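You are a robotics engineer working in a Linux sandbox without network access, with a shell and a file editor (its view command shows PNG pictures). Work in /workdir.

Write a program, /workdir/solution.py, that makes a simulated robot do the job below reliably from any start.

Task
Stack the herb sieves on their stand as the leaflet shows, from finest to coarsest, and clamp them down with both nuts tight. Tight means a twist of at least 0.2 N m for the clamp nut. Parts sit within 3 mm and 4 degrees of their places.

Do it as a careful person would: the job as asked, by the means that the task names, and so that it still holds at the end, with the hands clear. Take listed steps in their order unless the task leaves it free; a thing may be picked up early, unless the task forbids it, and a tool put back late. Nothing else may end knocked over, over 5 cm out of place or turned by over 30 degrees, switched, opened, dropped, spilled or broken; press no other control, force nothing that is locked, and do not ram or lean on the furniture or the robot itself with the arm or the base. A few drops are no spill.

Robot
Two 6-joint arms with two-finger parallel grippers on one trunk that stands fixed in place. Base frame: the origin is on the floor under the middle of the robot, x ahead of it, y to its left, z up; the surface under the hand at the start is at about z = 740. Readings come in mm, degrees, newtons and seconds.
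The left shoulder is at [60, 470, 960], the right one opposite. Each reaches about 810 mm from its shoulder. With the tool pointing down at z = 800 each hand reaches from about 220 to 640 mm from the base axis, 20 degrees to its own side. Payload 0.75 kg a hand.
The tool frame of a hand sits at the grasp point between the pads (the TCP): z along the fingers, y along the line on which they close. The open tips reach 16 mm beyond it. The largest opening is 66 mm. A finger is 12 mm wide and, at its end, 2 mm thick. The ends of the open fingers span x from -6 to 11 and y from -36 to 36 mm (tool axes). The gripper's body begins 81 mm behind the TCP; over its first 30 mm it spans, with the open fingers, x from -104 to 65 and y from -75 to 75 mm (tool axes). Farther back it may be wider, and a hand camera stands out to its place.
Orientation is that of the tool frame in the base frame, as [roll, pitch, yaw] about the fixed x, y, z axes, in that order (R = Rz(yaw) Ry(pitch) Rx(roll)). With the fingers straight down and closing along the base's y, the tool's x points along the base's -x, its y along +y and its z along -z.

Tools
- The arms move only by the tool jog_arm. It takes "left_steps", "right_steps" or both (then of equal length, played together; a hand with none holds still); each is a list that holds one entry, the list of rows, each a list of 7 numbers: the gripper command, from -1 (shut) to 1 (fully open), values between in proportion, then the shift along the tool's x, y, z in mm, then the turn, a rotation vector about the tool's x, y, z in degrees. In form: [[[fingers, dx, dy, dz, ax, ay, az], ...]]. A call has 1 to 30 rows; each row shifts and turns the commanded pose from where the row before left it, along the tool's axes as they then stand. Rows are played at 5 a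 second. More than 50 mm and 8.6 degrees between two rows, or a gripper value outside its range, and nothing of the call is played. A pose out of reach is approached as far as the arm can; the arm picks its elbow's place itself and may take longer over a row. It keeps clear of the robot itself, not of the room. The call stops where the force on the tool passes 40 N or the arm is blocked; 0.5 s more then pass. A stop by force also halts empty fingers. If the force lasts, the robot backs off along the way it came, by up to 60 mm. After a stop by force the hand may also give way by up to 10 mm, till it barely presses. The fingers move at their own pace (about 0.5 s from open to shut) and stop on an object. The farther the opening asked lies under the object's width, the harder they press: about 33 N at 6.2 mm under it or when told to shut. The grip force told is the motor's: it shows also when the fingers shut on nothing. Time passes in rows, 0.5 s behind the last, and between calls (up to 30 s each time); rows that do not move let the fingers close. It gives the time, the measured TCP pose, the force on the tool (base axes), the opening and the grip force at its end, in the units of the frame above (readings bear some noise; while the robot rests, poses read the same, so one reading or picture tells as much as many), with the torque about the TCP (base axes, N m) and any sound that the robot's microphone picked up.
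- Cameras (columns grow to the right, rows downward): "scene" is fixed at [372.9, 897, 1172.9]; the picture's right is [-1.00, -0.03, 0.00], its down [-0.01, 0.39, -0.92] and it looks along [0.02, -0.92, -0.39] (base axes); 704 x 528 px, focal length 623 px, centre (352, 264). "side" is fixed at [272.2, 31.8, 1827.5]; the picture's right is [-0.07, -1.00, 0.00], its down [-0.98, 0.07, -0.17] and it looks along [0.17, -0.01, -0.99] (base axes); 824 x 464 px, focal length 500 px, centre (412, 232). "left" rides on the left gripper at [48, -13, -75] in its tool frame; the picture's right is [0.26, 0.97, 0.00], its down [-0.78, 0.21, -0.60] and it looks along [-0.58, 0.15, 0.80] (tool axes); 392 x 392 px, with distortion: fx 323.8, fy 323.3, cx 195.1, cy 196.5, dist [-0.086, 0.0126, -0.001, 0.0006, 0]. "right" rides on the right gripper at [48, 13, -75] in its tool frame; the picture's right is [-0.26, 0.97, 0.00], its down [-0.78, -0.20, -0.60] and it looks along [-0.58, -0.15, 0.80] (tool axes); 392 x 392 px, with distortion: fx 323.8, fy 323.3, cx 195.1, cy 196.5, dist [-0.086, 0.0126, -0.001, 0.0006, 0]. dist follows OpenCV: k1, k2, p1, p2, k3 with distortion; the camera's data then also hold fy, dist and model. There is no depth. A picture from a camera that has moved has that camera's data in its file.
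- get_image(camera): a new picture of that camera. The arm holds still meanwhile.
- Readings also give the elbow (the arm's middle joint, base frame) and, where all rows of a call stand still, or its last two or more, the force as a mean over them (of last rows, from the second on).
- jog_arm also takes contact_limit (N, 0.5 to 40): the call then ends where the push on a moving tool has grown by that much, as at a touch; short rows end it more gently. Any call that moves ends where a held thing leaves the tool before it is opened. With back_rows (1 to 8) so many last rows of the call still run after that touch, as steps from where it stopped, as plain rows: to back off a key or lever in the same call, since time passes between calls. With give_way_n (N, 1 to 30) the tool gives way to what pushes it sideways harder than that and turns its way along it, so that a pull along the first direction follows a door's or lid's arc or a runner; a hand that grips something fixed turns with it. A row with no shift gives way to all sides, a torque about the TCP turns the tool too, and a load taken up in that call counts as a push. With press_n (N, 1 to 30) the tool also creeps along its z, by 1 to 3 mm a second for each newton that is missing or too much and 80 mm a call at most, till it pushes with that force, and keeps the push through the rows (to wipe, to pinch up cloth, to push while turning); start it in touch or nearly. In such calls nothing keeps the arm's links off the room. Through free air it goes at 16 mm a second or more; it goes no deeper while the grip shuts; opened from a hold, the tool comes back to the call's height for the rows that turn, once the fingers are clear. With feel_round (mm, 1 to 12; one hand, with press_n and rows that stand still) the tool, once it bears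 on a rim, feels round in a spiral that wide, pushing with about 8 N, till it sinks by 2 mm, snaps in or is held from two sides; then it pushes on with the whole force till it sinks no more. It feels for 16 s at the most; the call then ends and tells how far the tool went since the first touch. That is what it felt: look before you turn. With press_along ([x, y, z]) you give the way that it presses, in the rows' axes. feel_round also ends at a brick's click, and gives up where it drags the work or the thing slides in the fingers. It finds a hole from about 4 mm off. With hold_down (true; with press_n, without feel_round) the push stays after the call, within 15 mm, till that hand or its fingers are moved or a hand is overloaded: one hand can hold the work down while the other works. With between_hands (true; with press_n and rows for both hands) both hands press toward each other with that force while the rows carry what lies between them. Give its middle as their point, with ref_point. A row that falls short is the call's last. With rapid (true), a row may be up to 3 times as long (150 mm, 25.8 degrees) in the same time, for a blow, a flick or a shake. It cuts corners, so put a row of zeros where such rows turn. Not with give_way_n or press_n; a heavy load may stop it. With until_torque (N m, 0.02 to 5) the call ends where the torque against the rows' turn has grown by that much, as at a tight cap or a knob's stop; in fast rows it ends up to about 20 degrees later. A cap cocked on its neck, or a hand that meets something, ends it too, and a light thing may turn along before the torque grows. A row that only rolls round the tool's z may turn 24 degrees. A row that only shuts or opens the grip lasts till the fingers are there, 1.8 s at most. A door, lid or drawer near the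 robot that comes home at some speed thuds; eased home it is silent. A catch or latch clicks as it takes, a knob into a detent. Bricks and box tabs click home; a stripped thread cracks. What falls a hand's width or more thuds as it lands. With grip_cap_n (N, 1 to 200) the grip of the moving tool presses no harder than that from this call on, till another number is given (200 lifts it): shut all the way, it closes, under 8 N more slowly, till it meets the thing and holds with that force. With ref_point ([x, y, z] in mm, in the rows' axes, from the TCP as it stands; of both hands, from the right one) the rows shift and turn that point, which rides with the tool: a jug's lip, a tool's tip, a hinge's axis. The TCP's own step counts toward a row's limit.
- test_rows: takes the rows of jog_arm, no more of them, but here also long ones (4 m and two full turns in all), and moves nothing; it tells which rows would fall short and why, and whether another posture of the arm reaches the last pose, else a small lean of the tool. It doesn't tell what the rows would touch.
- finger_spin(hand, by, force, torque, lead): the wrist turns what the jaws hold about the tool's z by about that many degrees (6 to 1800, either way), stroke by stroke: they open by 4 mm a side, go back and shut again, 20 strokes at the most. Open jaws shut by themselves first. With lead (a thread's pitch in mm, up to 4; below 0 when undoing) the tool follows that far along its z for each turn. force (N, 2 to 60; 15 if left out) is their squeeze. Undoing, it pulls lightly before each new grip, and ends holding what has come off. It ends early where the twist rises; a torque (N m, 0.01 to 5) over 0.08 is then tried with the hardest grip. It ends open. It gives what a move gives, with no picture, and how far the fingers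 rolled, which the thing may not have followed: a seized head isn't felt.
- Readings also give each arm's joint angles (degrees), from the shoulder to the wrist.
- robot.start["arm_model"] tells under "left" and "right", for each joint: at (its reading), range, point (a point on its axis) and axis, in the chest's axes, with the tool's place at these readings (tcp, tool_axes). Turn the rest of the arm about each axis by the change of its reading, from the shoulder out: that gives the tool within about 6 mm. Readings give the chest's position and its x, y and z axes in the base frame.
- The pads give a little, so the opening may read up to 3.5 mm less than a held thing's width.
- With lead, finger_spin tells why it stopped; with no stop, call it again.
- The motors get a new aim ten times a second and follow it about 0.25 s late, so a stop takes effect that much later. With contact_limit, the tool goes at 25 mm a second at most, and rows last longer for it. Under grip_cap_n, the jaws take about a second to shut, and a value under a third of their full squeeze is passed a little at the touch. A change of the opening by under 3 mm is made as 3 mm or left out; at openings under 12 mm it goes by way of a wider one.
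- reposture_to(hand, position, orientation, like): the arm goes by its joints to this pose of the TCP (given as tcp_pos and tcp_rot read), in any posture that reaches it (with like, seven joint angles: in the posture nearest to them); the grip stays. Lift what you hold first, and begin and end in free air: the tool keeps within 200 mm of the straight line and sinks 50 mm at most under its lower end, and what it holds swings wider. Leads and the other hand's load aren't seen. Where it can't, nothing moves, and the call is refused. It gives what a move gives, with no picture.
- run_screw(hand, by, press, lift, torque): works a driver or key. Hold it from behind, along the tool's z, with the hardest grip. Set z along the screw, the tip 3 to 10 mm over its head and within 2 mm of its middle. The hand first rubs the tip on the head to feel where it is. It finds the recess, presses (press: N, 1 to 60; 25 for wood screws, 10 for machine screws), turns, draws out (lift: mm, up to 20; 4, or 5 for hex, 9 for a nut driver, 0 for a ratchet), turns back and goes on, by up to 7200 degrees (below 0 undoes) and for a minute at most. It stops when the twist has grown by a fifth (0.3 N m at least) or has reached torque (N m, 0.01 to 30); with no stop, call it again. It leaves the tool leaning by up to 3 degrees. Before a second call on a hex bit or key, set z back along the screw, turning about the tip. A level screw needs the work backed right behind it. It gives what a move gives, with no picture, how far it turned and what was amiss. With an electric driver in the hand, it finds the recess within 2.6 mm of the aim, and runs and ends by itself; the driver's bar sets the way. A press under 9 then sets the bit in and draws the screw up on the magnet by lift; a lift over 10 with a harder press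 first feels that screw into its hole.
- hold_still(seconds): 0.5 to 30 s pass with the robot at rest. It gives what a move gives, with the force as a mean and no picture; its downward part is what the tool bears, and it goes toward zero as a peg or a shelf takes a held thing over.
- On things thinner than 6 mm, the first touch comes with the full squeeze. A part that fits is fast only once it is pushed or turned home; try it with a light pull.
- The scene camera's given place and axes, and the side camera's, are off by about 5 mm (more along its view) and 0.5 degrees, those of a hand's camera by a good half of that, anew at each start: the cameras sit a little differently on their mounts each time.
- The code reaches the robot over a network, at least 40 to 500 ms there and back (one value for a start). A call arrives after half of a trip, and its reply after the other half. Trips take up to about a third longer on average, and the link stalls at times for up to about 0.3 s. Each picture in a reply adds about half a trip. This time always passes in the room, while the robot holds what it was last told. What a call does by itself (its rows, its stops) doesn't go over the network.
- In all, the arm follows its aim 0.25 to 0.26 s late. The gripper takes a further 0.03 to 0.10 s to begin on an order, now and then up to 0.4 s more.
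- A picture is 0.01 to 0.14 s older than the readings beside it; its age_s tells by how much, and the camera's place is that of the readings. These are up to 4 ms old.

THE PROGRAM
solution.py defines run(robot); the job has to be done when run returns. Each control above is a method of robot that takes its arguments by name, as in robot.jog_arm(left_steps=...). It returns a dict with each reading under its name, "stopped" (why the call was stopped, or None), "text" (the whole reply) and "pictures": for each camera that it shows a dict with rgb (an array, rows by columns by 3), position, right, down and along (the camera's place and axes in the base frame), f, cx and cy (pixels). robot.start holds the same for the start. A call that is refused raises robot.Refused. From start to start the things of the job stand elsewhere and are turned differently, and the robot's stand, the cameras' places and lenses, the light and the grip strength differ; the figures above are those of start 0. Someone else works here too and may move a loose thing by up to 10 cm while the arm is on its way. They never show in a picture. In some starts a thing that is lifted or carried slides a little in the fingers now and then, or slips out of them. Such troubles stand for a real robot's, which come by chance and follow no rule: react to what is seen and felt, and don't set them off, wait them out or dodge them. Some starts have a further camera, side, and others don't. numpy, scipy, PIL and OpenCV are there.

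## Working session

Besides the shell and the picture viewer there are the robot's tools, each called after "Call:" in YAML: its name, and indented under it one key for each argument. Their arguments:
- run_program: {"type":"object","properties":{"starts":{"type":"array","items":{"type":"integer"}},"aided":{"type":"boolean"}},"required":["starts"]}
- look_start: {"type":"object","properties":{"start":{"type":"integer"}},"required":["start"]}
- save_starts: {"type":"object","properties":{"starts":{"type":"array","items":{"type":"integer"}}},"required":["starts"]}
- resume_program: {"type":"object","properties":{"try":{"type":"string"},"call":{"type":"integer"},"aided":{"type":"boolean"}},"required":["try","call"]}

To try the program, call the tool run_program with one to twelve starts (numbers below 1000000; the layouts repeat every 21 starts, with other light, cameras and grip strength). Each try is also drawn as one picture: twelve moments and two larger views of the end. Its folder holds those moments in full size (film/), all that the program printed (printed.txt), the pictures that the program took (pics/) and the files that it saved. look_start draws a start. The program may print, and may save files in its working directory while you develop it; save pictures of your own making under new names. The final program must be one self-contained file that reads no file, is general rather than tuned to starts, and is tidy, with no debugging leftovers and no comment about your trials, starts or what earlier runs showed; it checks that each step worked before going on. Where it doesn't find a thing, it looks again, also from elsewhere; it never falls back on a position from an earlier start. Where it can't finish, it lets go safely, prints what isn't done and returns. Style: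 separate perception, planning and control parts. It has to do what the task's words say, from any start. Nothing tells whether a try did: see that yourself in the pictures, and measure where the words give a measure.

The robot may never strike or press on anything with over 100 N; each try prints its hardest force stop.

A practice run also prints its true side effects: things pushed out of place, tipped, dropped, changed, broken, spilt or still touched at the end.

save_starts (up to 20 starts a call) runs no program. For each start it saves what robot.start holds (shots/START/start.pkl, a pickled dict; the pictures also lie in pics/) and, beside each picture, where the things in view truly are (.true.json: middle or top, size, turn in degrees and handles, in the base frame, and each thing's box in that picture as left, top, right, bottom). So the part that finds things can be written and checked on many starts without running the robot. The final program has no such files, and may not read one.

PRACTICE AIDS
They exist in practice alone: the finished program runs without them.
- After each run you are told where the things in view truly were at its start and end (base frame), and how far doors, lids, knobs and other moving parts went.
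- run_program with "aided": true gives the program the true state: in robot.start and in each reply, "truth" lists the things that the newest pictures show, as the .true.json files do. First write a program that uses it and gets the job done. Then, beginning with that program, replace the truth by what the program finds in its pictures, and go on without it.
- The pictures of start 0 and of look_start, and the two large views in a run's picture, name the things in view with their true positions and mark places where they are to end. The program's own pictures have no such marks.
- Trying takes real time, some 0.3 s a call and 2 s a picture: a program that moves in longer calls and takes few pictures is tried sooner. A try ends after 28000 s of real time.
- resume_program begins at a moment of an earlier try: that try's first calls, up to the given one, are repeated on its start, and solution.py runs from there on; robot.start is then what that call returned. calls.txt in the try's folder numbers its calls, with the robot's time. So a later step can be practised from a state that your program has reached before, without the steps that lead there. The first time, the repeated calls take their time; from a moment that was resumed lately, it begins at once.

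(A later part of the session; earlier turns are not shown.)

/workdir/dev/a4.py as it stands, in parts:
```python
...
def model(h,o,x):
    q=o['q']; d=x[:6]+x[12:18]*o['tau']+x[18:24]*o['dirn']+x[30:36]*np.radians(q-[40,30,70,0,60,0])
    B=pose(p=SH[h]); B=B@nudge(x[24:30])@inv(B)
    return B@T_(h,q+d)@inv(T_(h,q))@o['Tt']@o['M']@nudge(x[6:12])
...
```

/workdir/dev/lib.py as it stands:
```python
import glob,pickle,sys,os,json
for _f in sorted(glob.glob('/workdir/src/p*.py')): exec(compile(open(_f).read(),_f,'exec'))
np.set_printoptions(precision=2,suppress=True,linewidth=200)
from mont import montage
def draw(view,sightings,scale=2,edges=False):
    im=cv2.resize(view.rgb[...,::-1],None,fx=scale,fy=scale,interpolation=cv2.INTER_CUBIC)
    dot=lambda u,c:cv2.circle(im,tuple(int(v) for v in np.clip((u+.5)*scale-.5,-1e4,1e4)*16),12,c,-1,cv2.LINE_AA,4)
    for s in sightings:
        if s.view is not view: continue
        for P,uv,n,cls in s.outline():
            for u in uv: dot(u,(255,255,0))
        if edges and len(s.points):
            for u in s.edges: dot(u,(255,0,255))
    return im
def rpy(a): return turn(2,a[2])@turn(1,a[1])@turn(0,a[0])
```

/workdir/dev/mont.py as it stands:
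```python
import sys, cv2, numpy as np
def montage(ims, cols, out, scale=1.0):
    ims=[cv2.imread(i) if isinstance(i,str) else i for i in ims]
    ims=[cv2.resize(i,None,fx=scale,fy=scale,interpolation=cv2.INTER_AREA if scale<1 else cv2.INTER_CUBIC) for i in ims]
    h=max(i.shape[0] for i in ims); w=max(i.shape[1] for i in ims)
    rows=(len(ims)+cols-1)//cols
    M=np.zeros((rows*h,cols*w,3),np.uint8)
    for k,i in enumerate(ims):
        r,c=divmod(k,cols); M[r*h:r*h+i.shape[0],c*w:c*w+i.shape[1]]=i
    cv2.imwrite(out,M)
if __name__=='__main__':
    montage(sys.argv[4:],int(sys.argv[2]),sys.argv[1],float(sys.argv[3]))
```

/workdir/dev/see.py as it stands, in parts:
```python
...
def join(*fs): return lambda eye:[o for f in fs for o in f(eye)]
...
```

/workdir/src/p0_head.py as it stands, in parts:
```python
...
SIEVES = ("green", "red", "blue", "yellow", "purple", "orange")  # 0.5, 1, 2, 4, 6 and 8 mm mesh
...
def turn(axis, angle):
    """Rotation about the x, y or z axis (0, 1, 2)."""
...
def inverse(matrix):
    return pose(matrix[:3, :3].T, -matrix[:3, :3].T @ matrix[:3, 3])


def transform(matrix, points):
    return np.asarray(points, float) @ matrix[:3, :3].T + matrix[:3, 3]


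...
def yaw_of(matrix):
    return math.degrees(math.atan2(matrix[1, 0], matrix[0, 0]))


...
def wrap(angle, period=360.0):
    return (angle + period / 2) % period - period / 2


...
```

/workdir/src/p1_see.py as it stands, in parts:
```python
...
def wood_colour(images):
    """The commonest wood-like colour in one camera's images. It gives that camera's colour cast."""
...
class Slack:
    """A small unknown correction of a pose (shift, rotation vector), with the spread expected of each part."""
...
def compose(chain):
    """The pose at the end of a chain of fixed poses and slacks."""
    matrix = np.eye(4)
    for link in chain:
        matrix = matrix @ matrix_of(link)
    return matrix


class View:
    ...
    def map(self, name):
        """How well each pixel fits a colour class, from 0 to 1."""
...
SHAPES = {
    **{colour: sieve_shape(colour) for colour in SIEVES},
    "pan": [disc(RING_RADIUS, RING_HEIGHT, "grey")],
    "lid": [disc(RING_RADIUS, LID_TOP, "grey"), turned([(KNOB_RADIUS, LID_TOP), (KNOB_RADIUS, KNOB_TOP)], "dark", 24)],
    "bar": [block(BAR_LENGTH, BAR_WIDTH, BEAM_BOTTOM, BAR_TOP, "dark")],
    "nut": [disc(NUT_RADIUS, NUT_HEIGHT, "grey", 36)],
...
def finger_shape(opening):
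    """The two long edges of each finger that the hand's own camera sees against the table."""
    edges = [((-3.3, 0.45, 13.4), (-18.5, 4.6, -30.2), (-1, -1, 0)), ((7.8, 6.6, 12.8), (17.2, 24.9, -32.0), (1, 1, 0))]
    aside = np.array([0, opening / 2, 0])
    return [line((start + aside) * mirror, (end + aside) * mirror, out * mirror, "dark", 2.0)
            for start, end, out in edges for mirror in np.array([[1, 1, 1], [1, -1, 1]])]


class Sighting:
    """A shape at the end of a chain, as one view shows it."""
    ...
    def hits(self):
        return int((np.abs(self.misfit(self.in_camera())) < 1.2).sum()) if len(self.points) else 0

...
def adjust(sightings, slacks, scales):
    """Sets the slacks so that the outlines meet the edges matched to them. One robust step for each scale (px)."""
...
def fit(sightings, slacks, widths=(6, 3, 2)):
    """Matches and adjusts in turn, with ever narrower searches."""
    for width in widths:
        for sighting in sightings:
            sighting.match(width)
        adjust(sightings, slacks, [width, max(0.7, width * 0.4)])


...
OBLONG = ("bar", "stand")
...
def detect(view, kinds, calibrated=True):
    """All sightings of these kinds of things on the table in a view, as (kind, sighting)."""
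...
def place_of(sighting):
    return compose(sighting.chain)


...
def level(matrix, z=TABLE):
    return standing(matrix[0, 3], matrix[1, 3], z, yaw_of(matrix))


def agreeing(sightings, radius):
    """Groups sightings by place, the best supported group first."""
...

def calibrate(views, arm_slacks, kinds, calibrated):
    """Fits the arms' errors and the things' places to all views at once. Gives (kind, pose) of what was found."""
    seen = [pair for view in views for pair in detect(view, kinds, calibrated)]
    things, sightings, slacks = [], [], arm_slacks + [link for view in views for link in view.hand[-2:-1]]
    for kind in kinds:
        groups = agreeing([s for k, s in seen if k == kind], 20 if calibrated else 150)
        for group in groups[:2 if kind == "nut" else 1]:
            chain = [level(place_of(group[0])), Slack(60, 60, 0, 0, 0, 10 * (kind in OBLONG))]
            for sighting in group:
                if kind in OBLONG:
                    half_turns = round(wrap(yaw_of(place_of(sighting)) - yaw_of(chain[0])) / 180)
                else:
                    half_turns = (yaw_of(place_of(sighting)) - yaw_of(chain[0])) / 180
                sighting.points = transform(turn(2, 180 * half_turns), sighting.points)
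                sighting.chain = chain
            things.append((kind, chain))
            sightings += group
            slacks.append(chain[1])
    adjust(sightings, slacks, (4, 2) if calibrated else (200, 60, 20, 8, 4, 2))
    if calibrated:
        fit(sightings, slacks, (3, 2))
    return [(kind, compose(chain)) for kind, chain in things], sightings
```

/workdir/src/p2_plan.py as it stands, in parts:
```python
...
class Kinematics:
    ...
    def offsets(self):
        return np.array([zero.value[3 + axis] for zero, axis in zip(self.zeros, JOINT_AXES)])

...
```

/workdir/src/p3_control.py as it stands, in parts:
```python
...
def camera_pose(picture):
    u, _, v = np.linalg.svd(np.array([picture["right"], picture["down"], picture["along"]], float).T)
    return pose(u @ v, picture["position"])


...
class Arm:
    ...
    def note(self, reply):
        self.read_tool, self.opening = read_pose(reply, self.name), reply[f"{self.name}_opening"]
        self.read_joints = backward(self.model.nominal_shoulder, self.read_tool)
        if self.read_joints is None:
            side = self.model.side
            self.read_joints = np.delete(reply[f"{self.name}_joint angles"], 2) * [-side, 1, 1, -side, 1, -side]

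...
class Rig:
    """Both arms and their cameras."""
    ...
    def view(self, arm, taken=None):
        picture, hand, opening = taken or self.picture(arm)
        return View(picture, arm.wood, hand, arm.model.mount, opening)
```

Call:
run_program:
  starts: [1,3,5,7,8,12]
  aided: true

```text
start 1: the program ran to its end; ended at 212 s after 169 calls; force stops 0; side effects: none; picture: runs/012_start1/film.png
truly, at the start (base frame, mm): catch pan middle [348.0, -248.0, 753.0], turned -172.0 degrees; green sieve middle [355.0, 24.0, 753.0], turned -48.0 degrees; red sieve middle [337.0, 168.0, 753.0], turned -49.0 degrees; blue sieve middle [650.0, -183.0, 753.0], turned -166.0 degrees; yellow sieve middle [727.0, 233.0, 753.0], turned 84.0 degrees; purple sieve middle [621.0, 154.0, 753.0], turned -174.0 degrees; orange sieve middle [349.0, -382.0, 753.0], turned -34.0 degrees; sieve lid middle [626.0, -299.0, 753.0], turned -92.0 degrees; clamp bar middle [372.0, -132.0, 755.0], turned 155.0 degrees; clamp nut middle [514.0, 354.0, 749.0], turned -29.0 degrees; clamp nut middle [572.0, -427.0, 749.0], turned -87.0 degrees; sieve stand middle [570.0, -20.0, 847.0], turned -90.0 degrees
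truly, at the end (base frame, mm): catch pan middle [348.0, -248.0, 753.0], turned -172.0 degrees; green sieve middle [355.0, 24.0, 753.0], turned -48.0 degrees; red sieve middle [337.0, 168.0, 753.0], turned -49.0 degrees; blue sieve middle [650.0, -183.0, 753.0], turned -166.0 degrees; yellow sieve middle [727.0, 233.0, 753.0], turned 84.0 degrees; purple sieve middle [621.0, 154.0, 753.0], turned -174.0 degrees; orange sieve middle [349.0, -382.0, 753.0], turned -34.0 degrees; sieve lid middle [626.0, -299.0, 753.0], turned -92.0 degrees; clamp bar middle [372.0, -132.0, 755.0], turned 155.0 degrees; clamp nut middle [514.0, 354.0, 749.0], turned -29.0 degrees; clamp nut middle [572.0, -427.0, 749.0], turned -87.0 degrees
left 3.1/1.2:3 1.2/-1.6:2 1.6/-0.4:2 0.7/-0.3:2 1.1/-1.5:1 0.8/0.8:2 1.1/0.4:1 0.9/2.1:3 1.0/3.3:2 1.0/3.2:2 1.8/-1.8:4 1.0/-0.1:5 1.5/0.5:6 1.1/2.3:2 1.0/-1.1:1 1.7/1.6:5 1.6/-0.2:1 1.0/-1.1:8!
[[-0.31, -0.09, -0.51, 1.25, -0.07, -0.88], [0.18, 0.66, 0.44, 0.1, 0.03, 0.13]]
right 1.8/-0.6:2 2.4/-4.5:3 1.2/1.0:5 0.2/-3.0:1 0.7/0.7:8 0.7/0.4:1 0.9/0.1:1 0.3/2.0:3 0.5/-3.9:1 0.8/1.5:1 1.2/-0.9:1 0.5/0.4:0 1.4/-0.1:2 0.5/1.4:0 0.9/0.4:1 1.1/1.7:5 0.3/0.2:0 0.9/1.4:8!
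[[-0.0, -0.35, -0.4, -0.19, -0.29, 0.16], [0.09, 0.67, 0.46, 0.13, 0.1, 0.13]]
calls 169 pics 16 cpu 1

start 3: the program ran to its end; ended at 254 s after 164 calls; force stops 0; side effects: none; picture: runs/012_start3/film.png
truly, at the start (base frame, mm): catch pan middle [269.0, -20.0, 753.0], turned 38.0 degrees; green sieve middle [447.0, 277.0, 753.0], turned -3.0 degrees; red sieve middle [406.0, 509.0, 753.0], turned 54.0 degrees; blue sieve middle [427.0, -259.0, 753.0], turned 122.0 degrees; yellow sieve middle [600.0, 323.0, 753.0], turned 144.0 degrees; purple sieve middle [577.0, 193.0, 753.0], turned 126.0 degrees; orange sieve middle [558.0, -142.0, 753.0], turned 123.0 degrees; sieve lid middle [584.0, -400.0, 753.0], turned -37.0 degrees; clamp bar middle [411.0, 58.0, 755.0], turned -103.0 degrees; clamp nut middle [372.0, 287.0, 749.0], turned 84.0 degrees; clamp nut middle [284.0, -270.0, 749.0], turned 71.0 degrees; sieve stand middle [520.0, 30.0, 847.0], turned -90.0 degrees
truly, at the end (base frame, mm): catch pan middle [269.0, -20.0, 753.0], turned 38.0 degrees; green sieve middle [447.0, 277.0, 753.0], turned -3.0 degrees; red sieve middle [406.0, 509.0, 753.0], turned 54.0 degrees; blue sieve middle [427.0, -259.0, 753.0], turned 122.0 degrees; yellow sieve middle [600.0, 323.0, 753.0], turned 144.0 degrees; purple sieve middle [577.0, 193.0, 753.0], turned 126.0 degrees; orange sieve middle [558.0, -142.0, 753.0], turned 123.0 degrees; sieve lid middle [584.0, -400.0, 753.0], turned -37.0 degrees; clamp bar middle [411.0, 58.0, 755.0], turned -103.0 degrees; clamp nut middle [372.0, 287.0, 749.0], turned 84.0 degrees; clamp nut middle [284.0, -270.0, 749.0], turned 71.0 degrees
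left 1.4/0.2:5 2.1/-2.3:3 1.4/2.4:4 1.9/1.2:6 1.2/-0.2:3 1.3/-1.2:1 0.5/-0.5:0 0.9/0.9:3 0.2/2.5:4 1.8/1.5:3 0.5/1.0:0 0.3/-0.0:0 1.4/-0.6:2 2.0/2.1:2 0.0/-0.2:0 0.9/0.5:1 1.0/0.0:4 0.7/-0.2:2
[[-0.06, -0.57, 0.06, 0.32, -0.18, -0.25], [0.21, 0.69, 0.41, 0.23, 0.12, 0.17]]
right 2.2/1.2:5 0.8/-0.3:1 0.6/1.8:4 1.2/1.0:2 1.2/0.4:4 2.1/-1.8:1 0.5/1.5:0 1.9/-1.3:1 0.7/0.8:1 0.9/0.0:4 0.6/2.1:2 0.7/0.7:6 1.1/-0.2:6 1.4/2.4:2 0.9/-2.6:1 0.3/1.5:1 1.0/1.1:3 1.1/-0.0:3
[[0.25, -0.24, -0.49, -0.92, 0.01, 0.66], [0.18, 0.68, 0.55, 0.09, 0.03, 0.09]]
calls 164 pics 16 cpu 1

start 5: the program ran to its end; ended at 214 s after 123 calls; force stops 0; side effects: none; picture: runs/012_start5/film.png
truly, at the start (base frame, mm): catch pan middle [405.0, -459.0, 753.0], turned -168.0 degrees; green sieve middle [387.0, -208.0, 753.0], turned -124.0 degrees; red sieve middle [446.0, 274.0, 753.0], turned -72.0 degrees; blue sieve middle [620.0, -418.0, 753.0], turned 175.0 degrees; yellow sieve middle [479.0, 121.0, 753.0], turned 179.0 degrees; purple sieve middle [536.0, -8.0, 753.0], turned -114.0 degrees; orange sieve middle [360.0, -335.0, 753.0], turned 150.0 degrees; sieve lid middle [493.0, -578.0, 753.0], turned -89.0 degrees; clamp bar middle [653.0, -165.0, 755.0], turned -103.0 degrees; clamp nut middle [386.0, 4.0, 749.0], turned -66.0 degrees; clamp nut middle [618.0, -292.0, 749.0], turned -114.0 degrees; sieve stand middle [520.0, -170.0, 847.0], turned -90.0 degrees
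truly, at the end (base frame, mm): catch pan middle [405.0, -459.0, 753.0], turned -168.0 degrees; green sieve middle [387.0, -208.0, 753.0], turned -124.0 degrees; red sieve middle [446.0, 274.0, 753.0], turned -72.0 degrees; blue sieve middle [620.0, -418.0, 753.0], turned 175.0 degrees; yellow sieve middle [479.0, 121.0, 753.0], turned 179.0 degrees; purple sieve middle [536.0, -8.0, 753.0], turned -114.0 degrees; orange sieve middle [360.0, -335.0, 753.0], turned 150.0 degrees; sieve lid middle [493.0, -578.0, 753.0], turned -89.0 degrees; clamp bar middle [653.0, -165.0, 755.0], turned -103.0 degrees; clamp nut middle [386.0, 4.0, 749.0], turned -66.0 degrees; clamp nut middle [618.0, -292.0, 749.0], turned -114.0 degrees; cooling coil middle [340.0, 750.0, 793.0], turned -90.0 degrees; tall tripod middle [535.0, 665.0, 789.0], turned -90.0 degrees; parts block middle [340.0, 750.0, 750.0], turned -90.0 degrees
left 1.9/1.3:1 0.2/-0.7:0 0.4/1.2:0 2.0/-1.4:1 0.5/0.7:0 0.4/0.5:0 0.3/-1.1:0 1.7/4.5:1 0.5/-2.3:2 1.5/4.1:1 1.9/-0.6:4 1.8/0.1:2 0.3/0.2:0 0.1/0.5:0 0.9/0.4:1 0.6/0.6:0 0.8/1.7:2 0.6/-0.7:2
[[-0.37, 0.04, -0.66, 1.01, -0.29, -0.68], [0.14, 0.74, 0.46, 0.11, 0.09, 0.17]]
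right 1.5/0.1:1 1.4/0.4:1 0.8/-3.1:3 1.0/-1.0:1 0.7/-0.2:2 0.7/0.8:2 0.7/-1.1:3 0.6/1.4:0 0.3/-1.6:1 0.9/1.1:3 0.8/-0.6:1 0.2/-1.0:0 0.9/0.0:1 1.3/-2.1:3 0.7/0.3:1 0.9/-0.1:3 1.9/-1.7:4 1.0/-0.8:2
[[-0.02, -0.29, 0.03, -0.04, -0.23, -0.02], [0.13, 0.58, 0.4, 0.15, 0.1, 0.21]]
calls 123 pics 16 cpu 1

start 7: the program ran to its end; ended at 195 s after 147 calls; force stops 0; side effects: none; picture: runs/012_start7/film.png
truly, at the start (base frame, mm): catch pan middle [572.0, -371.0, 753.0], turned -171.0 degrees; green sieve middle [479.0, 224.0, 753.0], turned 90.0 degrees; red sieve middle [540.0, 330.0, 753.0], turned -13.0 degrees; blue sieve middle [540.0, -115.0, 753.0], turned 14.0 degrees; yellow sieve middle [360.0, 411.0, 753.0], turned -125.0 degrees; purple sieve middle [638.0, 201.0, 753.0], turned 110.0 degrees; orange sieve middle [361.0, 143.0, 753.0], turned 14.0 degrees; sieve lid middle [541.0, -249.0, 753.0], turned -62.0 degrees; clamp bar middle [406.0, -150.0, 755.0], turned -75.0 degrees; clamp nut middle [376.0, 233.0, 749.0], turned 159.0 degrees; clamp nut middle [456.0, -400.0, 749.0], turned -156.0 degrees; sieve stand middle [520.0, 30.0, 847.0], turned -90.0 degrees
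truly, at the end (base frame, mm): catch pan middle [572.0, -371.0, 753.0], turned -171.0 degrees; green sieve middle [479.0, 224.0, 753.0], turned 90.0 degrees; red sieve middle [540.0, 330.0, 753.0], turned -13.0 degrees; blue sieve middle [540.0, -115.0, 753.0], turned 14.0 degrees; yellow sieve middle [360.0, 411.0, 753.0], turned -125.0 degrees; purple sieve middle [638.0, 201.0, 753.0], turned 110.0 degrees; orange sieve middle [361.0, 143.0, 753.0], turned 14.0 degrees; sieve lid middle [541.0, -249.0, 753.0], turned -62.0 degrees; clamp bar middle [406.0, -150.0, 755.0], turned -75.0 degrees; clamp nut middle [376.0, 233.0, 749.0], turned 159.0 degrees; clamp nut middle [456.0, -400.0, 749.0], turned -156.0 degrees
left 1.0/0.8:1 0.6/-1.3:0 0.4/-0.3:0 1.7/-2.1:5 0.6/0.8:1 0.3/-0.6:0 1.2/-1.1:3 0.2/0.7:0 0.8/0.9:1 0.5/2.6:1 1.4/0.5:1 1.1/0.0:8! 0.4/0.9:0 0.4/0.1:0 0.5/0.8:0 1.1/-1.0:8! 0.4/-1.6:3 0.7/-1.0:2
[[-0.14, -0.15, -0.31, 0.89, 0.0, -0.53], [0.1, 0.53, 0.36, 0.2, 0.1, 0.19]]
right 1.0/0.6:1 0.6/-2.4:3 0.4/1.5:0 1.2/-1.0:7 0.9/0.0:1 0.8/-0.5:1 0.8/0.3:8! 0.6/1.5:1 0.6/-0.1:0 1.1/0.8:3 0.4/0.2:0 0.7/-0.3:2 1.1/-0.5:2 1.3/1.4:3 1.2/-0.7:2 1.0/1.4:1 0.4/0.0:0 0.7/1.0:4
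[[0.09, -0.34, -0.05, -0.64, -0.37, 0.22], [0.21, 0.72, 0.43, 0.11, 0.31, 0.32]]
calls 147 pics 16 cpu 1

start 8: the program ran to its end; ended at 262 s after 155 calls; force stops 0; side effects: none; picture: runs/012_start8/film.png
truly, at the start (base frame, mm): catch pan middle [321.0, -317.0, 753.0], turned -161.0 degrees; green sieve middle [728.0, 235.0, 753.0], turned 160.0 degrees; red sieve middle [357.0, 344.0, 753.0], turned 143.0 degrees; blue sieve middle [636.0, -156.0, 753.0], turned 99.0 degrees; yellow sieve middle [367.0, 197.0, 753.0], turned 75.0 degrees; purple sieve middle [588.0, 139.0, 753.0], turned -57.0 degrees; orange sieve middle [466.0, -247.0, 753.0], turned -46.0 degrees; sieve lid middle [631.0, -310.0, 753.0], turned 54.0 degrees; clamp bar middle [416.0, -92.0, 755.0], turned 77.0 degrees; clamp nut middle [405.0, 91.0, 749.0], turned -177.0 degrees; clamp nut middle [524.0, -423.0, 749.0], turned 25.0 degrees; sieve stand middle [520.0, -70.0, 847.0], turned -90.0 degrees
truly, at the end (base frame, mm): catch pan middle [321.0, -317.0, 753.0], turned -161.0 degrees; green sieve middle [728.0, 235.0, 753.0], turned 160.0 degrees; red sieve middle [357.0, 344.0, 753.0], turned 143.0 degrees; blue sieve middle [636.0, -156.0, 753.0], turned 99.0 degrees; yellow sieve middle [367.0, 197.0, 753.0], turned 75.0 degrees; purple sieve middle [588.0, 139.0, 753.0], turned -57.0 degrees; orange sieve middle [466.0, -247.0, 753.0], turned -46.0 degrees; sieve lid middle [631.0, -310.0, 753.0], turned 54.0 degrees; clamp bar middle [416.0, -92.0, 755.0], turned 77.0 degrees; clamp nut middle [405.0, 91.0, 749.0], turned -177.0 degrees; clamp nut middle [524.0, -423.0, 749.0], turned 25.0 degrees
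left 2.0/0.9:2 0.5/-3.0:2 0.4/1.5:0 1.3/-2.8:3 1.7/2.0:1 1.6/0.6:1 0.8/1.0:3 0.7/2.6:2 1.0/-0.2:1 0.2/3.5:8! 1.0/-0.8:1 1.2/-0.2:1 1.5/0.7:2 1.9/1.1:1 0.7/-1.0:1 0.3/2.3:5 0.7/-2.0:4 1.0/1.7:3
[[-0.35, -0.32, -0.14, 0.67, -0.14, -0.48], [0.12, 0.72, 0.44, 0.06, 0.29, 0.17]]
right 1.1/-0.7:1 0.7/4.0:1 1.2/1.4:5 1.8/1.4:8! 0.4/1.6:4 1.1/-0.2:3 1.2/1.5:4 0.7/0.2:1 0.3/0.1:0 1.6/2.3:8 1.4/-0.9:1 0.4/-0.7:0 0.6/-0.1:1 0.5/1.7:2 0.5/-1.1:0 2.4/0.6:1 0.6/0.0:0 0.4/-0.3:0
[[0.0, -0.33, -0.0, 0.28, -0.08, -0.35], [0.07, 0.65, 0.36, 0.18, 0.19, 0.11]]
calls 155 pics 16 cpu 1

start 12: the program ran to its end; ended at 234 s after 148 calls; force stops 0; side effects: none; picture: runs/012_start12/film.png
truly, at the start (base frame, mm): catch pan middle [534.0, -294.0, 753.0], turned -136.0 degrees; green sieve middle [271.0, 174.0, 753.0], turned -93.0 degrees; red sieve middle [376.0, 283.0, 753.0], turned 6.0 degrees; blue sieve middle [273.0, 29.0, 753.0], turned -161.0 degrees; yellow sieve middle [331.0, 486.0, 753.0], turned 121.0 degrees; purple sieve middle [526.0, -38.0, 753.0], turned -160.0 degrees; orange sieve middle [395.0, 78.0, 753.0], turned 16.0 degrees; sieve lid middle [563.0, -168.0, 753.0], turned -2.0 degrees; clamp bar middle [362.0, 374.0, 755.0], turned 8.0 degrees; clamp nut middle [610.0, 444.0, 749.0], turned -165.0 degrees; clamp nut middle [667.0, 120.0, 749.0], turned -2.0 degrees; sieve stand middle [520.0, 130.0, 847.0], turned -90.0 degrees
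truly, at the end (base frame, mm): catch pan middle [534.0, -294.0, 753.0], turned -136.0 degrees; green sieve middle [271.0, 174.0, 753.0], turned -93.0 degrees; red sieve middle [376.0, 283.0, 753.0], turned 6.0 degrees; blue sieve middle [273.0, 29.0, 753.0], turned -161.0 degrees; yellow sieve middle [331.0, 486.0, 753.0], turned 121.0 degrees; purple sieve middle [526.0, -38.0, 753.0], turned -160.0 degrees; orange sieve middle [395.0, 78.0, 753.0], turned 16.0 degrees; sieve lid middle [563.0, -168.0, 753.0], turned -2.0 degrees; clamp bar middle [362.0, 374.0, 755.0], turned 8.0 degrees; clamp nut middle [610.0, 444.0, 749.0], turned -165.0 degrees; clamp nut middle [667.0, 120.0, 749.0], turned -2.0 degrees
left 1.4/-0.7:2 0.7/-1.1:2 1.2/-1.5:3 0.7/-0.2:6 0.4/1.8:3 0.8/0.1:1 1.3/-0.7:1 0.5/0.6:0 0.7/1.4:2 2.0/1.4:5 1.1/0.1:1 0.5/0.0:0 1.0/0.8:4 1.1/-1.3:1 0.7/0.3:2 1.1/0.5:4 1.0/-0.0:1 1.8/2.4:4
[[-0.2, -0.48, 0.27, 0.1, -0.47, -0.24], [0.11, 0.68, 0.43, 0.23, 0.19, 0.36]]
right 3.0/1.3:4 1.2/-0.5:2 0.2/1.7:1 2.5/-0.1:7 1.3/-1.2:1 0.2/0.5:0 1.6/0.3:2 2.7/2.2:2 0.5/0.4:0 1.0/2.5:3 1.5/0.9:2 0.9/-1.3:1 1.1/0.3:1 1.2/0.7:5 1.1/0.8:1 0.5/1.5:0 0.4/0.6:0 0.4/0.4:0
[[0.22, 0.07, -0.56, -1.27, 0.03, 1.15], [0.08, 0.64, 0.47, 0.18, 0.12, 0.24]]
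calls 148 pics 16 cpu 1
```

```bash
cd /workdir; python3 - <<'EOF'
import re
s=open('src/p1_see.py').read()
old=s[s.index('def calibrate('):]
new='''def sight_fingers(views, mount):
    """Finds a hand's fingers in its own views, which tells how its camera sits. Gives the sightings and their slack."""
    slack = Slack(0.4, 0.4, 0.8, 0.3, 0.3, 0.3)
    views = sorted(views, key=lambda view: -view.map("wood")[view.size[1] // 4:].sum())[:3]
    sightings = [Sighting(view, finger_shape(view.opening), view.hand + [slack], masked=False) for view in views]
    fit(sightings, [mount, slack], (24, 12, 6, 3, 2))
    return sightings, slack


def calibrate(views, slacks, fixed, kinds, calibrated):
    """Fits the arms' slacks and the things' places to all views, and to the fixed sightings, at once.

    Gives the kind, pose and sightings of each thing found.
    """
    seen = [pair for view in views for pair in detect(view, kinds, calibrated)]
    things, slacks = [], slacks + [view.hand[-2] for view in views]
    for kind in kinds:
        groups = agreeing([s for k, s in seen if k == kind], 20 if calibrated else 150)
        for group in groups[:2 if kind == "nut" else 1]:
            chain = [level(place_of(group[0])), Slack(300, 300, 0, 0, 0, 30 * (kind in OBLONG))]
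            for sighting in group:
                turned_by = yaw_of(place_of(sighting)) - yaw_of(chain[0])
                sighting.points = transform(turn(2, turned_by - wrap(turned_by, 180) * (kind in OBLONG)), sighting.points)
                sighting.chain = chain
            things.append((kind, chain, group))
            slacks.append(chain[1])
    sightings = fixed + [sighting for _, _, group in things for sighting in group]
    adjust(sightings, slacks, (4, 2) if calibrated else (200, 60, 20, 8, 4, 2))
    fit(sightings, slacks, (3, 2))
    return [(kind, compose(chain), group) for kind, chain, group in things]

'''
open('src/p1_see.py','w').write(s.replace(old,new))
EOF
cat > dev/t2.py <<'EOF'
from lib import *
import time
def load(run):
    log=pickle.load(open(f'/workdir/runs/{run}/log.pkl','rb')); st=log[0][2]
    class R: start=st
    rig=Rig(R); P=[]; T={}
    for a in rig.arms: P.append((a,(st['pictures'][a.name],a.model.chain(a.read_joints,a.read_tool),a.opening)))
    for n,k,o in log:
        for t in o.get('truth',[]): T[(t['name'],tuple(t['centre']))]=t
        if 'left_tcp_pos' in o:
            for a in rig.arms: a.note(o)
        if n=='get_image':
            a=rig.arms[k['camera']=='right']; p=o['pictures'][a.name]
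            P.append((a,(p,a.model.chain(a.read_joints,camera_pose(p)@inverse(a.model.mount[1])),a.opening)))
    for a in rig.arms: a.wood=wood_colour([t[0]['rgb'] for b,t in P if b is a])
    return rig,[(a,rig.view(a,t)) for a,t in P],list(T.values())
def compare(found,T):
    A=[];B=[]
    for k,p,g in found:
        c=min([np.array(x['centre'][:2]) for x in T if k in x['name']],key=lambda c:np.linalg.norm(c-p[:2,3])); A.append(p[:2,3]); B.append(c)
    A=np.array(A);B=np.array(B); good=np.linalg.norm(A-B,axis=1)<40; a=A-A[good].mean(0); b=B-B[good].mean(0)
    th=math.atan2((a[good,0]*b[good,1]-a[good,1]*b[good,0]).sum(),(a[good]*b[good]).sum()); R=turn(2,math.degrees(th))[:2,:2]
    e=a@R.T-b
    print(' gauge',(A-B)[good].mean(0),round(math.degrees(th),2),'scale',round((a[good]**2).sum()**.5/(b[good]**2).sum()**.5,4),' '.join(f'{k}({len(g)}):{np.linalg.norm(x):.1f}' for (k,p,g),x in zip(found,e)))
if __name__=='__main__':
  for run in sys.argv[1:]:
    t=time.time(); rig,AV,T=load(run); V=[v for a,v in AV]; fixed=[]; slacks=[]
    for a in rig.arms:
        s,k=sight_fingers([v for b,v in AV if b is a],a.model.mount[0]); fixed+=s; slacks+=a.model.slacks()+[k]
        print(run,a.name,'mount',a.model.mount[0].value,k.value,[f'{x.hits()}/{x.expected}' for x in s])
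    for kinds,c in((SIEVES,False),(list(SHAPES),True)):
        F=calibrate(V,slacks,fixed,kinds,c); print(' t',round(time.time()-t),end=''); compare(F,T)
        for a in rig.arms: print('   ',a.model.offsets(),a.model.base.value[:3],a.model.mount[0].value)
    montage([draw(v,fixed+[s for _,_,g in F for s in g],1) for v in V],6,f'/workdir/v/{run}.png',.7)
EOF
cd dev; (python3 t2.py 012_start1 012_start3 012_start5 > /tmp/o1 2>&1 &) ; python3 t2.py 012_start7 012_start8 012_start12; sleep 5; cat /tmp/o1
```

```text
012_start7 left mount [ 5.58  2.06 -2.9   0.07  0.01  0.13] [-0.14 -0.05  0.3  -0.07 -0.01 -0.13] ['73/73', '69/73', '72/73']
012_start7 right mount [-0.45 -0.69  0.91 -0.   -0.14  0.08] [ 0.01  0.02 -0.09  0.    0.14 -0.08] ['65/68', '64/68', '67/68']
 t 4 gauge [13.5   2.51] 0.11 scale 1.0257 green(5):1.1 red(6):2.2 blue(5):9.5 yellow(4):6.0 purple(8):3.7 orange(3):3.6
    [-0.37 -0.49  0.55 -0.24 -1.97 -1.47] [1.87 7.86 3.81] [ 6.14  1.75 -2.98 -0.35 -0.05  0.1 ]
    [ 0.4   0.46  0.12 -2.13 -2.7  -1.18] [-2.2  -7.88 10.68] [-0.41 -0.76  0.71  0.5   0.06  0.09]
 t 15 gauge [ 5.65 -3.02] 0.37 scale 1.0023 green(5):0.5 red(6):1.0 blue(5):1.4 yellow(3):1.3 purple(9):1.4 orange(3):0.6 pan(4):0.2 lid(6):0.7 bar(3):1.2 nut(4):1.0 nut(3):0.0 stand(4):0.5
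    [-0.24  0.24 -0.06 -0.31 -1.13 -1.21] [ 1.87 -0.7   3.72] [ 5.82  1.97 -3.14 -0.23 -0.06  0.12]
    [ 0.3  -0.37  0.11 -2.1  -1.44 -0.82] [-1.54  0.72 -2.87] [-0.73 -0.55  1.08  0.25 -0.18  0.09]
012_start8 left mount [ 3.8   2.23 -3.88 -0.13 -0.03  0.17] [-0.1  -0.06  0.4   0.13  0.04 -0.17] ['69/73', '53/73', '68/73']
012_start8 right mount [ 1.73 -1.56 -0.07 -0.05 -0.05  0.  ] [-0.04  0.04  0.01  0.05  0.05 -0.  ] ['58/70', '67/70', '64/70']
 t 6 gauge [7.92 3.8 ] -0.04 scale 1.0189 green(7):5.4 red(4):6.0 blue(7):4.4 yellow(3):3.2 purple(8):1.5 orange(4):6.6
    [ 0.55  0.07 -0.06 -0.46 -1.04  1.04] [-3.89  7.54  5.24] [ 4.09  2.26 -3.71 -0.33 -0.09  0.16]
    [-0.75  0.63  0.5   2.1  -0.42 -0.6 ] [ 3.88 -7.55 15.95] [ 2.24 -1.66 -0.41 -0.19  0.3  -0.01]
 t 24 gauge [-1.1   1.67] 0.05 scale 1.0011 green(4):0.9 red(4):2.4 blue(7):0.7 yellow(3):0.3 purple(8):0.6 orange(4):0.5 pan(4):1.2 lid(7):0.6 bar(1):1.0 nut(5):0.7 nut(2):1.4 stand(4):0.5
    [ 0.21  0.24 -0.07 -0.41 -0.66  0.86] [-4.98  2.93  3.89] [ 3.72  2.16 -3.73 -0.31 -0.07  0.16]
    [-0.4  -0.39  0.54  2.15  0.76 -0.03] [ 5.38 -2.93  1.32] [ 1.81 -1.47  0.13 -0.17  0.1  -0.01]
012_start12 left mount [-0.7  -0.03 -0.98  0.04 -0.14  0.09] [ 0.02  0.    0.1  -0.04  0.14 -0.09] ['68/69', '60/69', '69/69']
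012_start12 right mount [-0.91 -1.52 -2.3  -0.11 -0.09  0.05] [ 0.02  0.04  0.23  0.11  0.09 -0.05] ['65/70', '70/70', '66/70']
 t 5 gauge [7.48 7.76] -0.29 scale 1.0105 green(2):1.1 red(5):1.8 blue(2):1.5 yellow(3):2.4 purple(6):4.3 orange(2):1.5
    [ 0.49 -0.94  0.15 -1.56 -1.55 -1.88] [-2.88  6.85 -2.94] [-0.44 -0.38 -0.45 -0.04 -0.44  0.08]
    [-0.61 -1.02  0.22  1.6  -1.02 -3.09] [ 2.8  -6.8  -4.22] [-0.89 -1.54 -2.55 -0.25 -0.12  0.03]
 t 21 gauge [ 2.17 -1.23] 0.25 scale 0.9973 green(2):1.1 red(4):0.3 blue(2):1.0 yellow(3):1.3 purple(6):0.3 orange(2):0.6 pan(5):1.6 lid(8):0.9 bar(2):0.5 nut(7):1.6 nut(5):0.5 stand(5):0.3
    [ 0.43 -0.21 -0.   -2.17 -1.48 -1.53] [-1.54  1.63 -0.67] [-0.71 -0.22 -1.04  0.11 -0.23  0.09]
    [-0.53 -0.69  0.61  1.34 -0.4  -2.51] [ 1.86 -1.51 -2.24] [-1.09 -1.37 -2.27 -0.05 -0.17  0.04]
```

```bash
cat /tmp/o1
```

```text
012_start1 left mount [ 1.02 -1.17 -0.11  0.17  0.01  0.09] [-0.03  0.03  0.01 -0.17 -0.01 -0.09] ['70/70', '57/70', '70/70']
012_start1 right mount [-1.14  0.16  0.13  0.05 -0.   -0.03] [ 0.03 -0.   -0.01 -0.05  0.    0.03] ['66/69', '67/69', '69/69']
 t 6 gauge [13.32 -6.02] 0.89 scale 1.0119 green(2):1.8 red(3):2.7 blue(8):3.5 yellow(6):4.8 purple(9):1.8 orange(4):4.9
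    [ 0.92 -0.27 -0.05 -4.05 -0.55  1.17] [9.3  4.25 1.31] [ 1.12 -1.14 -0.46  0.21  0.08  0.1 ]
    [-0.63 -0.63  0.45 -0.53 -3.07  0.3 ] [-9.25 -4.12  1.56] [-0.95 -0.05 -0.16  0.3   0.31 -0.02]
 t 20 gauge [ 5.14 -5.85] 0.87 scale 0.9993 green(2):1.5 red(3):1.2 blue(6):0.2 yellow(5):1.7 purple(8):0.3 orange(4):0.9 pan(4):0.6 lid(6):1.0 bar(3):0.5 nut(4):1.6 nut(3):0.9 stand(6):0.3
    [ 0.83 -0.31 -0.34 -4.17  0.19  1.  ] [ 8.47  1.36 -1.52] [ 1.19 -1.11 -0.4   0.28  0.08  0.1 ]
    [-0.47  0.02 -0.23 -0.44 -2.16  0.56] [-8.17 -1.37 -1.08] [-1.07  0.22  0.52  0.14  0.04 -0.02]
012_start3 left mount [ 0.95 -1.94  4.76 -0.39  0.12 -1.26] [-0.02  0.05 -0.49  0.39 -0.12  1.26] ['60/67', '62/67', '60/67']
012_start3 right mount [ 2.06 -0.03 -2.52 -0.11 -0.03 -0.15] [-0.05  0.    0.26  0.11  0.03  0.15] ['62/71', '61/71', '69/71']
 t 8 gauge [8.25 5.89] -0.04 scale 1.0335 green(5):7.0 red(2):10.6 blue(5):14.9 yellow(7):5.5 purple(9):3.4 orange(7):11.1
    [-0.09 -0.37  1.55 -0.58  0.74  3.79] [ 5.18 17.28 13.71] [ 1.59 -2.02  4.24 -0.48  0.18 -1.09]
    [ 0.46  0.36 -0.14  0.53 -1.96 -3.31] [ -4.99 -17.35   9.05] [ 2.5   0.12 -2.85 -0.1  -0.01 -0.17]
 t 25 gauge [1.37 0.97] 0.05 scale 1.0069 green(5):2.0 red(2):3.7 blue(5):2.7 yellow(7):1.6 purple(8):1.6 orange(7):2.6 pan(1):1.9 lid(4):2.1 bar(3):1.2 nut(5):2.8 nut(3):1.6 stand(4):0.6
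    [ 0.33  0.61 -0.26 -0.57  2.75  3.46] [6.39 2.09 8.04] [ 1.55 -1.42  3.66 -0.21  0.18 -0.95]
    [-0.14  0.16 -0.68  0.47 -0.54 -3.08] [-6.13 -2.06  0.51] [ 2.02  0.29 -2.48 -0.08  0.06 -0.16]
012_start5 left mount [-2.48  0.39  3.14 -0.4  -0.12 -1.28] [ 0.06 -0.01 -0.32  0.4   0.12  1.28] ['55/65', '56/65', '57/65']
012_start5 right mount [-0.01  1.39  2.03 -0.04 -0.09 -0.14] [ 0.   -0.04 -0.21  0.04  0.09  0.14] ['67/68', '62/68', '66/68']
 t 5 gauge [ 8.21 -7.  ] 0.85 scale 1.0163 green(3):3.1 red(4):8.1 blue(5):5.4 yellow(3):4.7 purple(5):6.3 orange(5):3.3
    [-0.05 -0.86  0.36  0.36 -0.81 -1.67] [ 0.29 -0.79  3.26] [-2.32  0.26  3.14 -0.33 -0.22 -1.19]
    [ 0.09 -0.68  0.37 -4.41 -0.2  -0.85] [-0.79  0.88 -1.32] [ 0.11  1.58  1.92  0.13 -0.13 -0.14]
 t 23 gauge [-3.84 -6.92] 0.64 scale 0.9994 green(3):1.2 red(4):1.4 blue(6):0.8 yellow(3):0.9 purple(5):0.7 orange(5):0.4 pan(2):0.6 lid(3):1.0 bar(8):0.6 nut(6):0.6 nut(3):0.7 stand(5):0.4
    [-0.83  0.34 -0.1  -0.1  -0.15 -1.54] [5.32 1.01 5.14] [-2.53  0.63  2.08 -0.01 -0.19 -1.02]
    [ 1.03  0.12  0.1  -4.41  0.   -0.7 ] [-4.78 -1.04 -0.13] [-0.16  1.52  2.19  0.14 -0.21 -0.13]
```

View /workdir/v/012_start12.png

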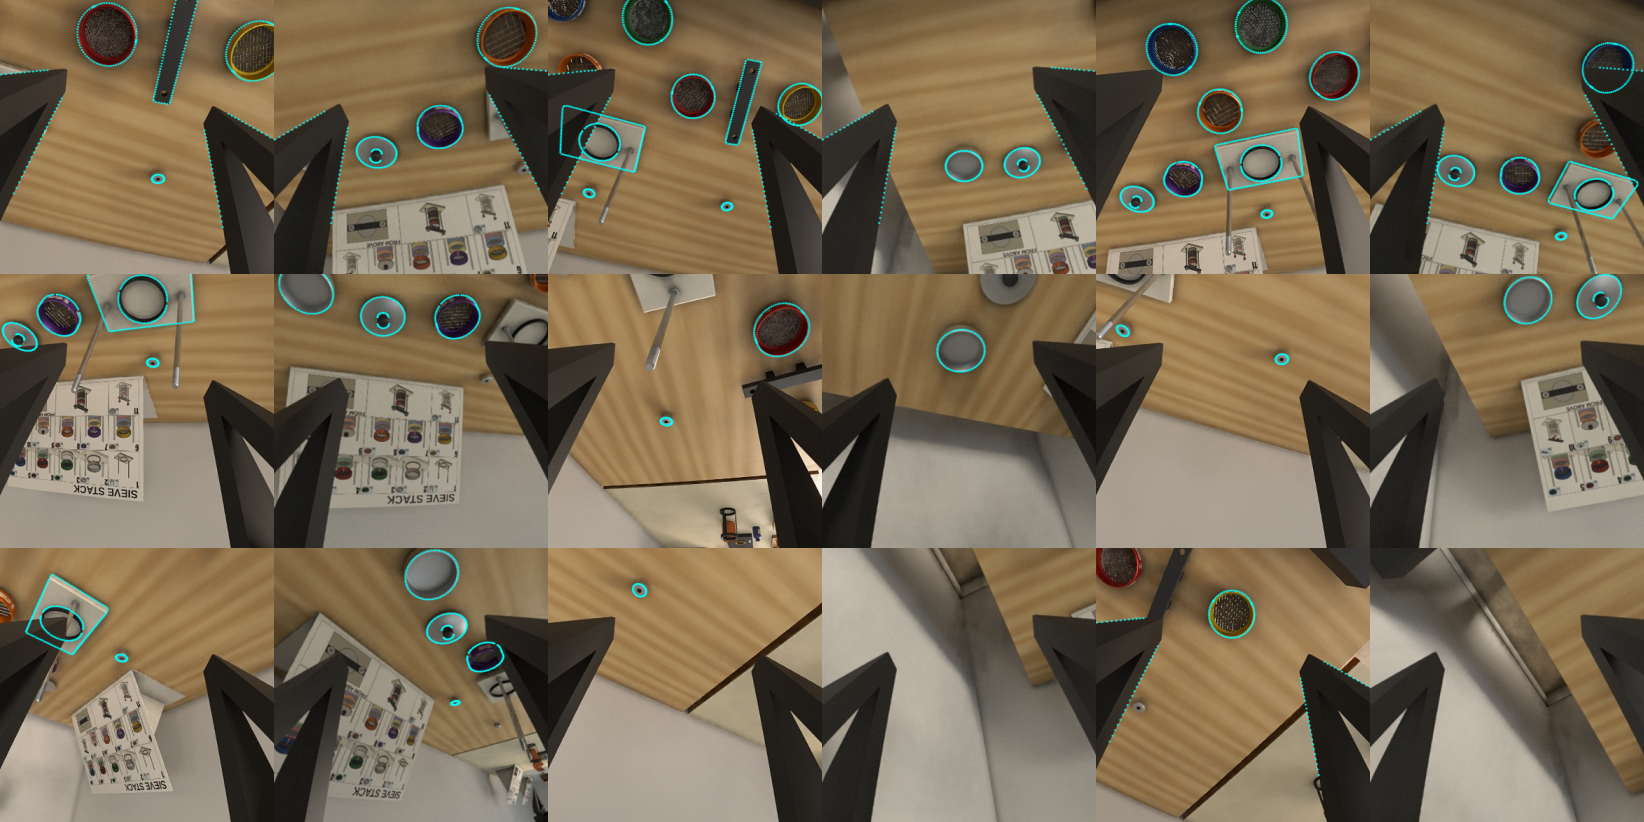

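```bash
cd /workdir/dev; cat > t3.py <<'EOF'
from t2 import *
ims=[]
for run in sys.argv[1:]:
    rig,AV,T=load(run)
    for a in rig.arms[:1]:
        s,k=sight_fingers([v for b,v in AV if b is a],a.model.mount[0])
        for x in s[:1]:
            x.view.rgb=(255*(x.view.rgb/255)**.55).astype(np.uint8); ims.append(draw(x.view,s,2,True))
montage(ims,2,'/workdir/v/a.png')
EOF
python3 t3.py 012_start3 012_start5 012_start7 012_start12
```

```text
(no output)
```

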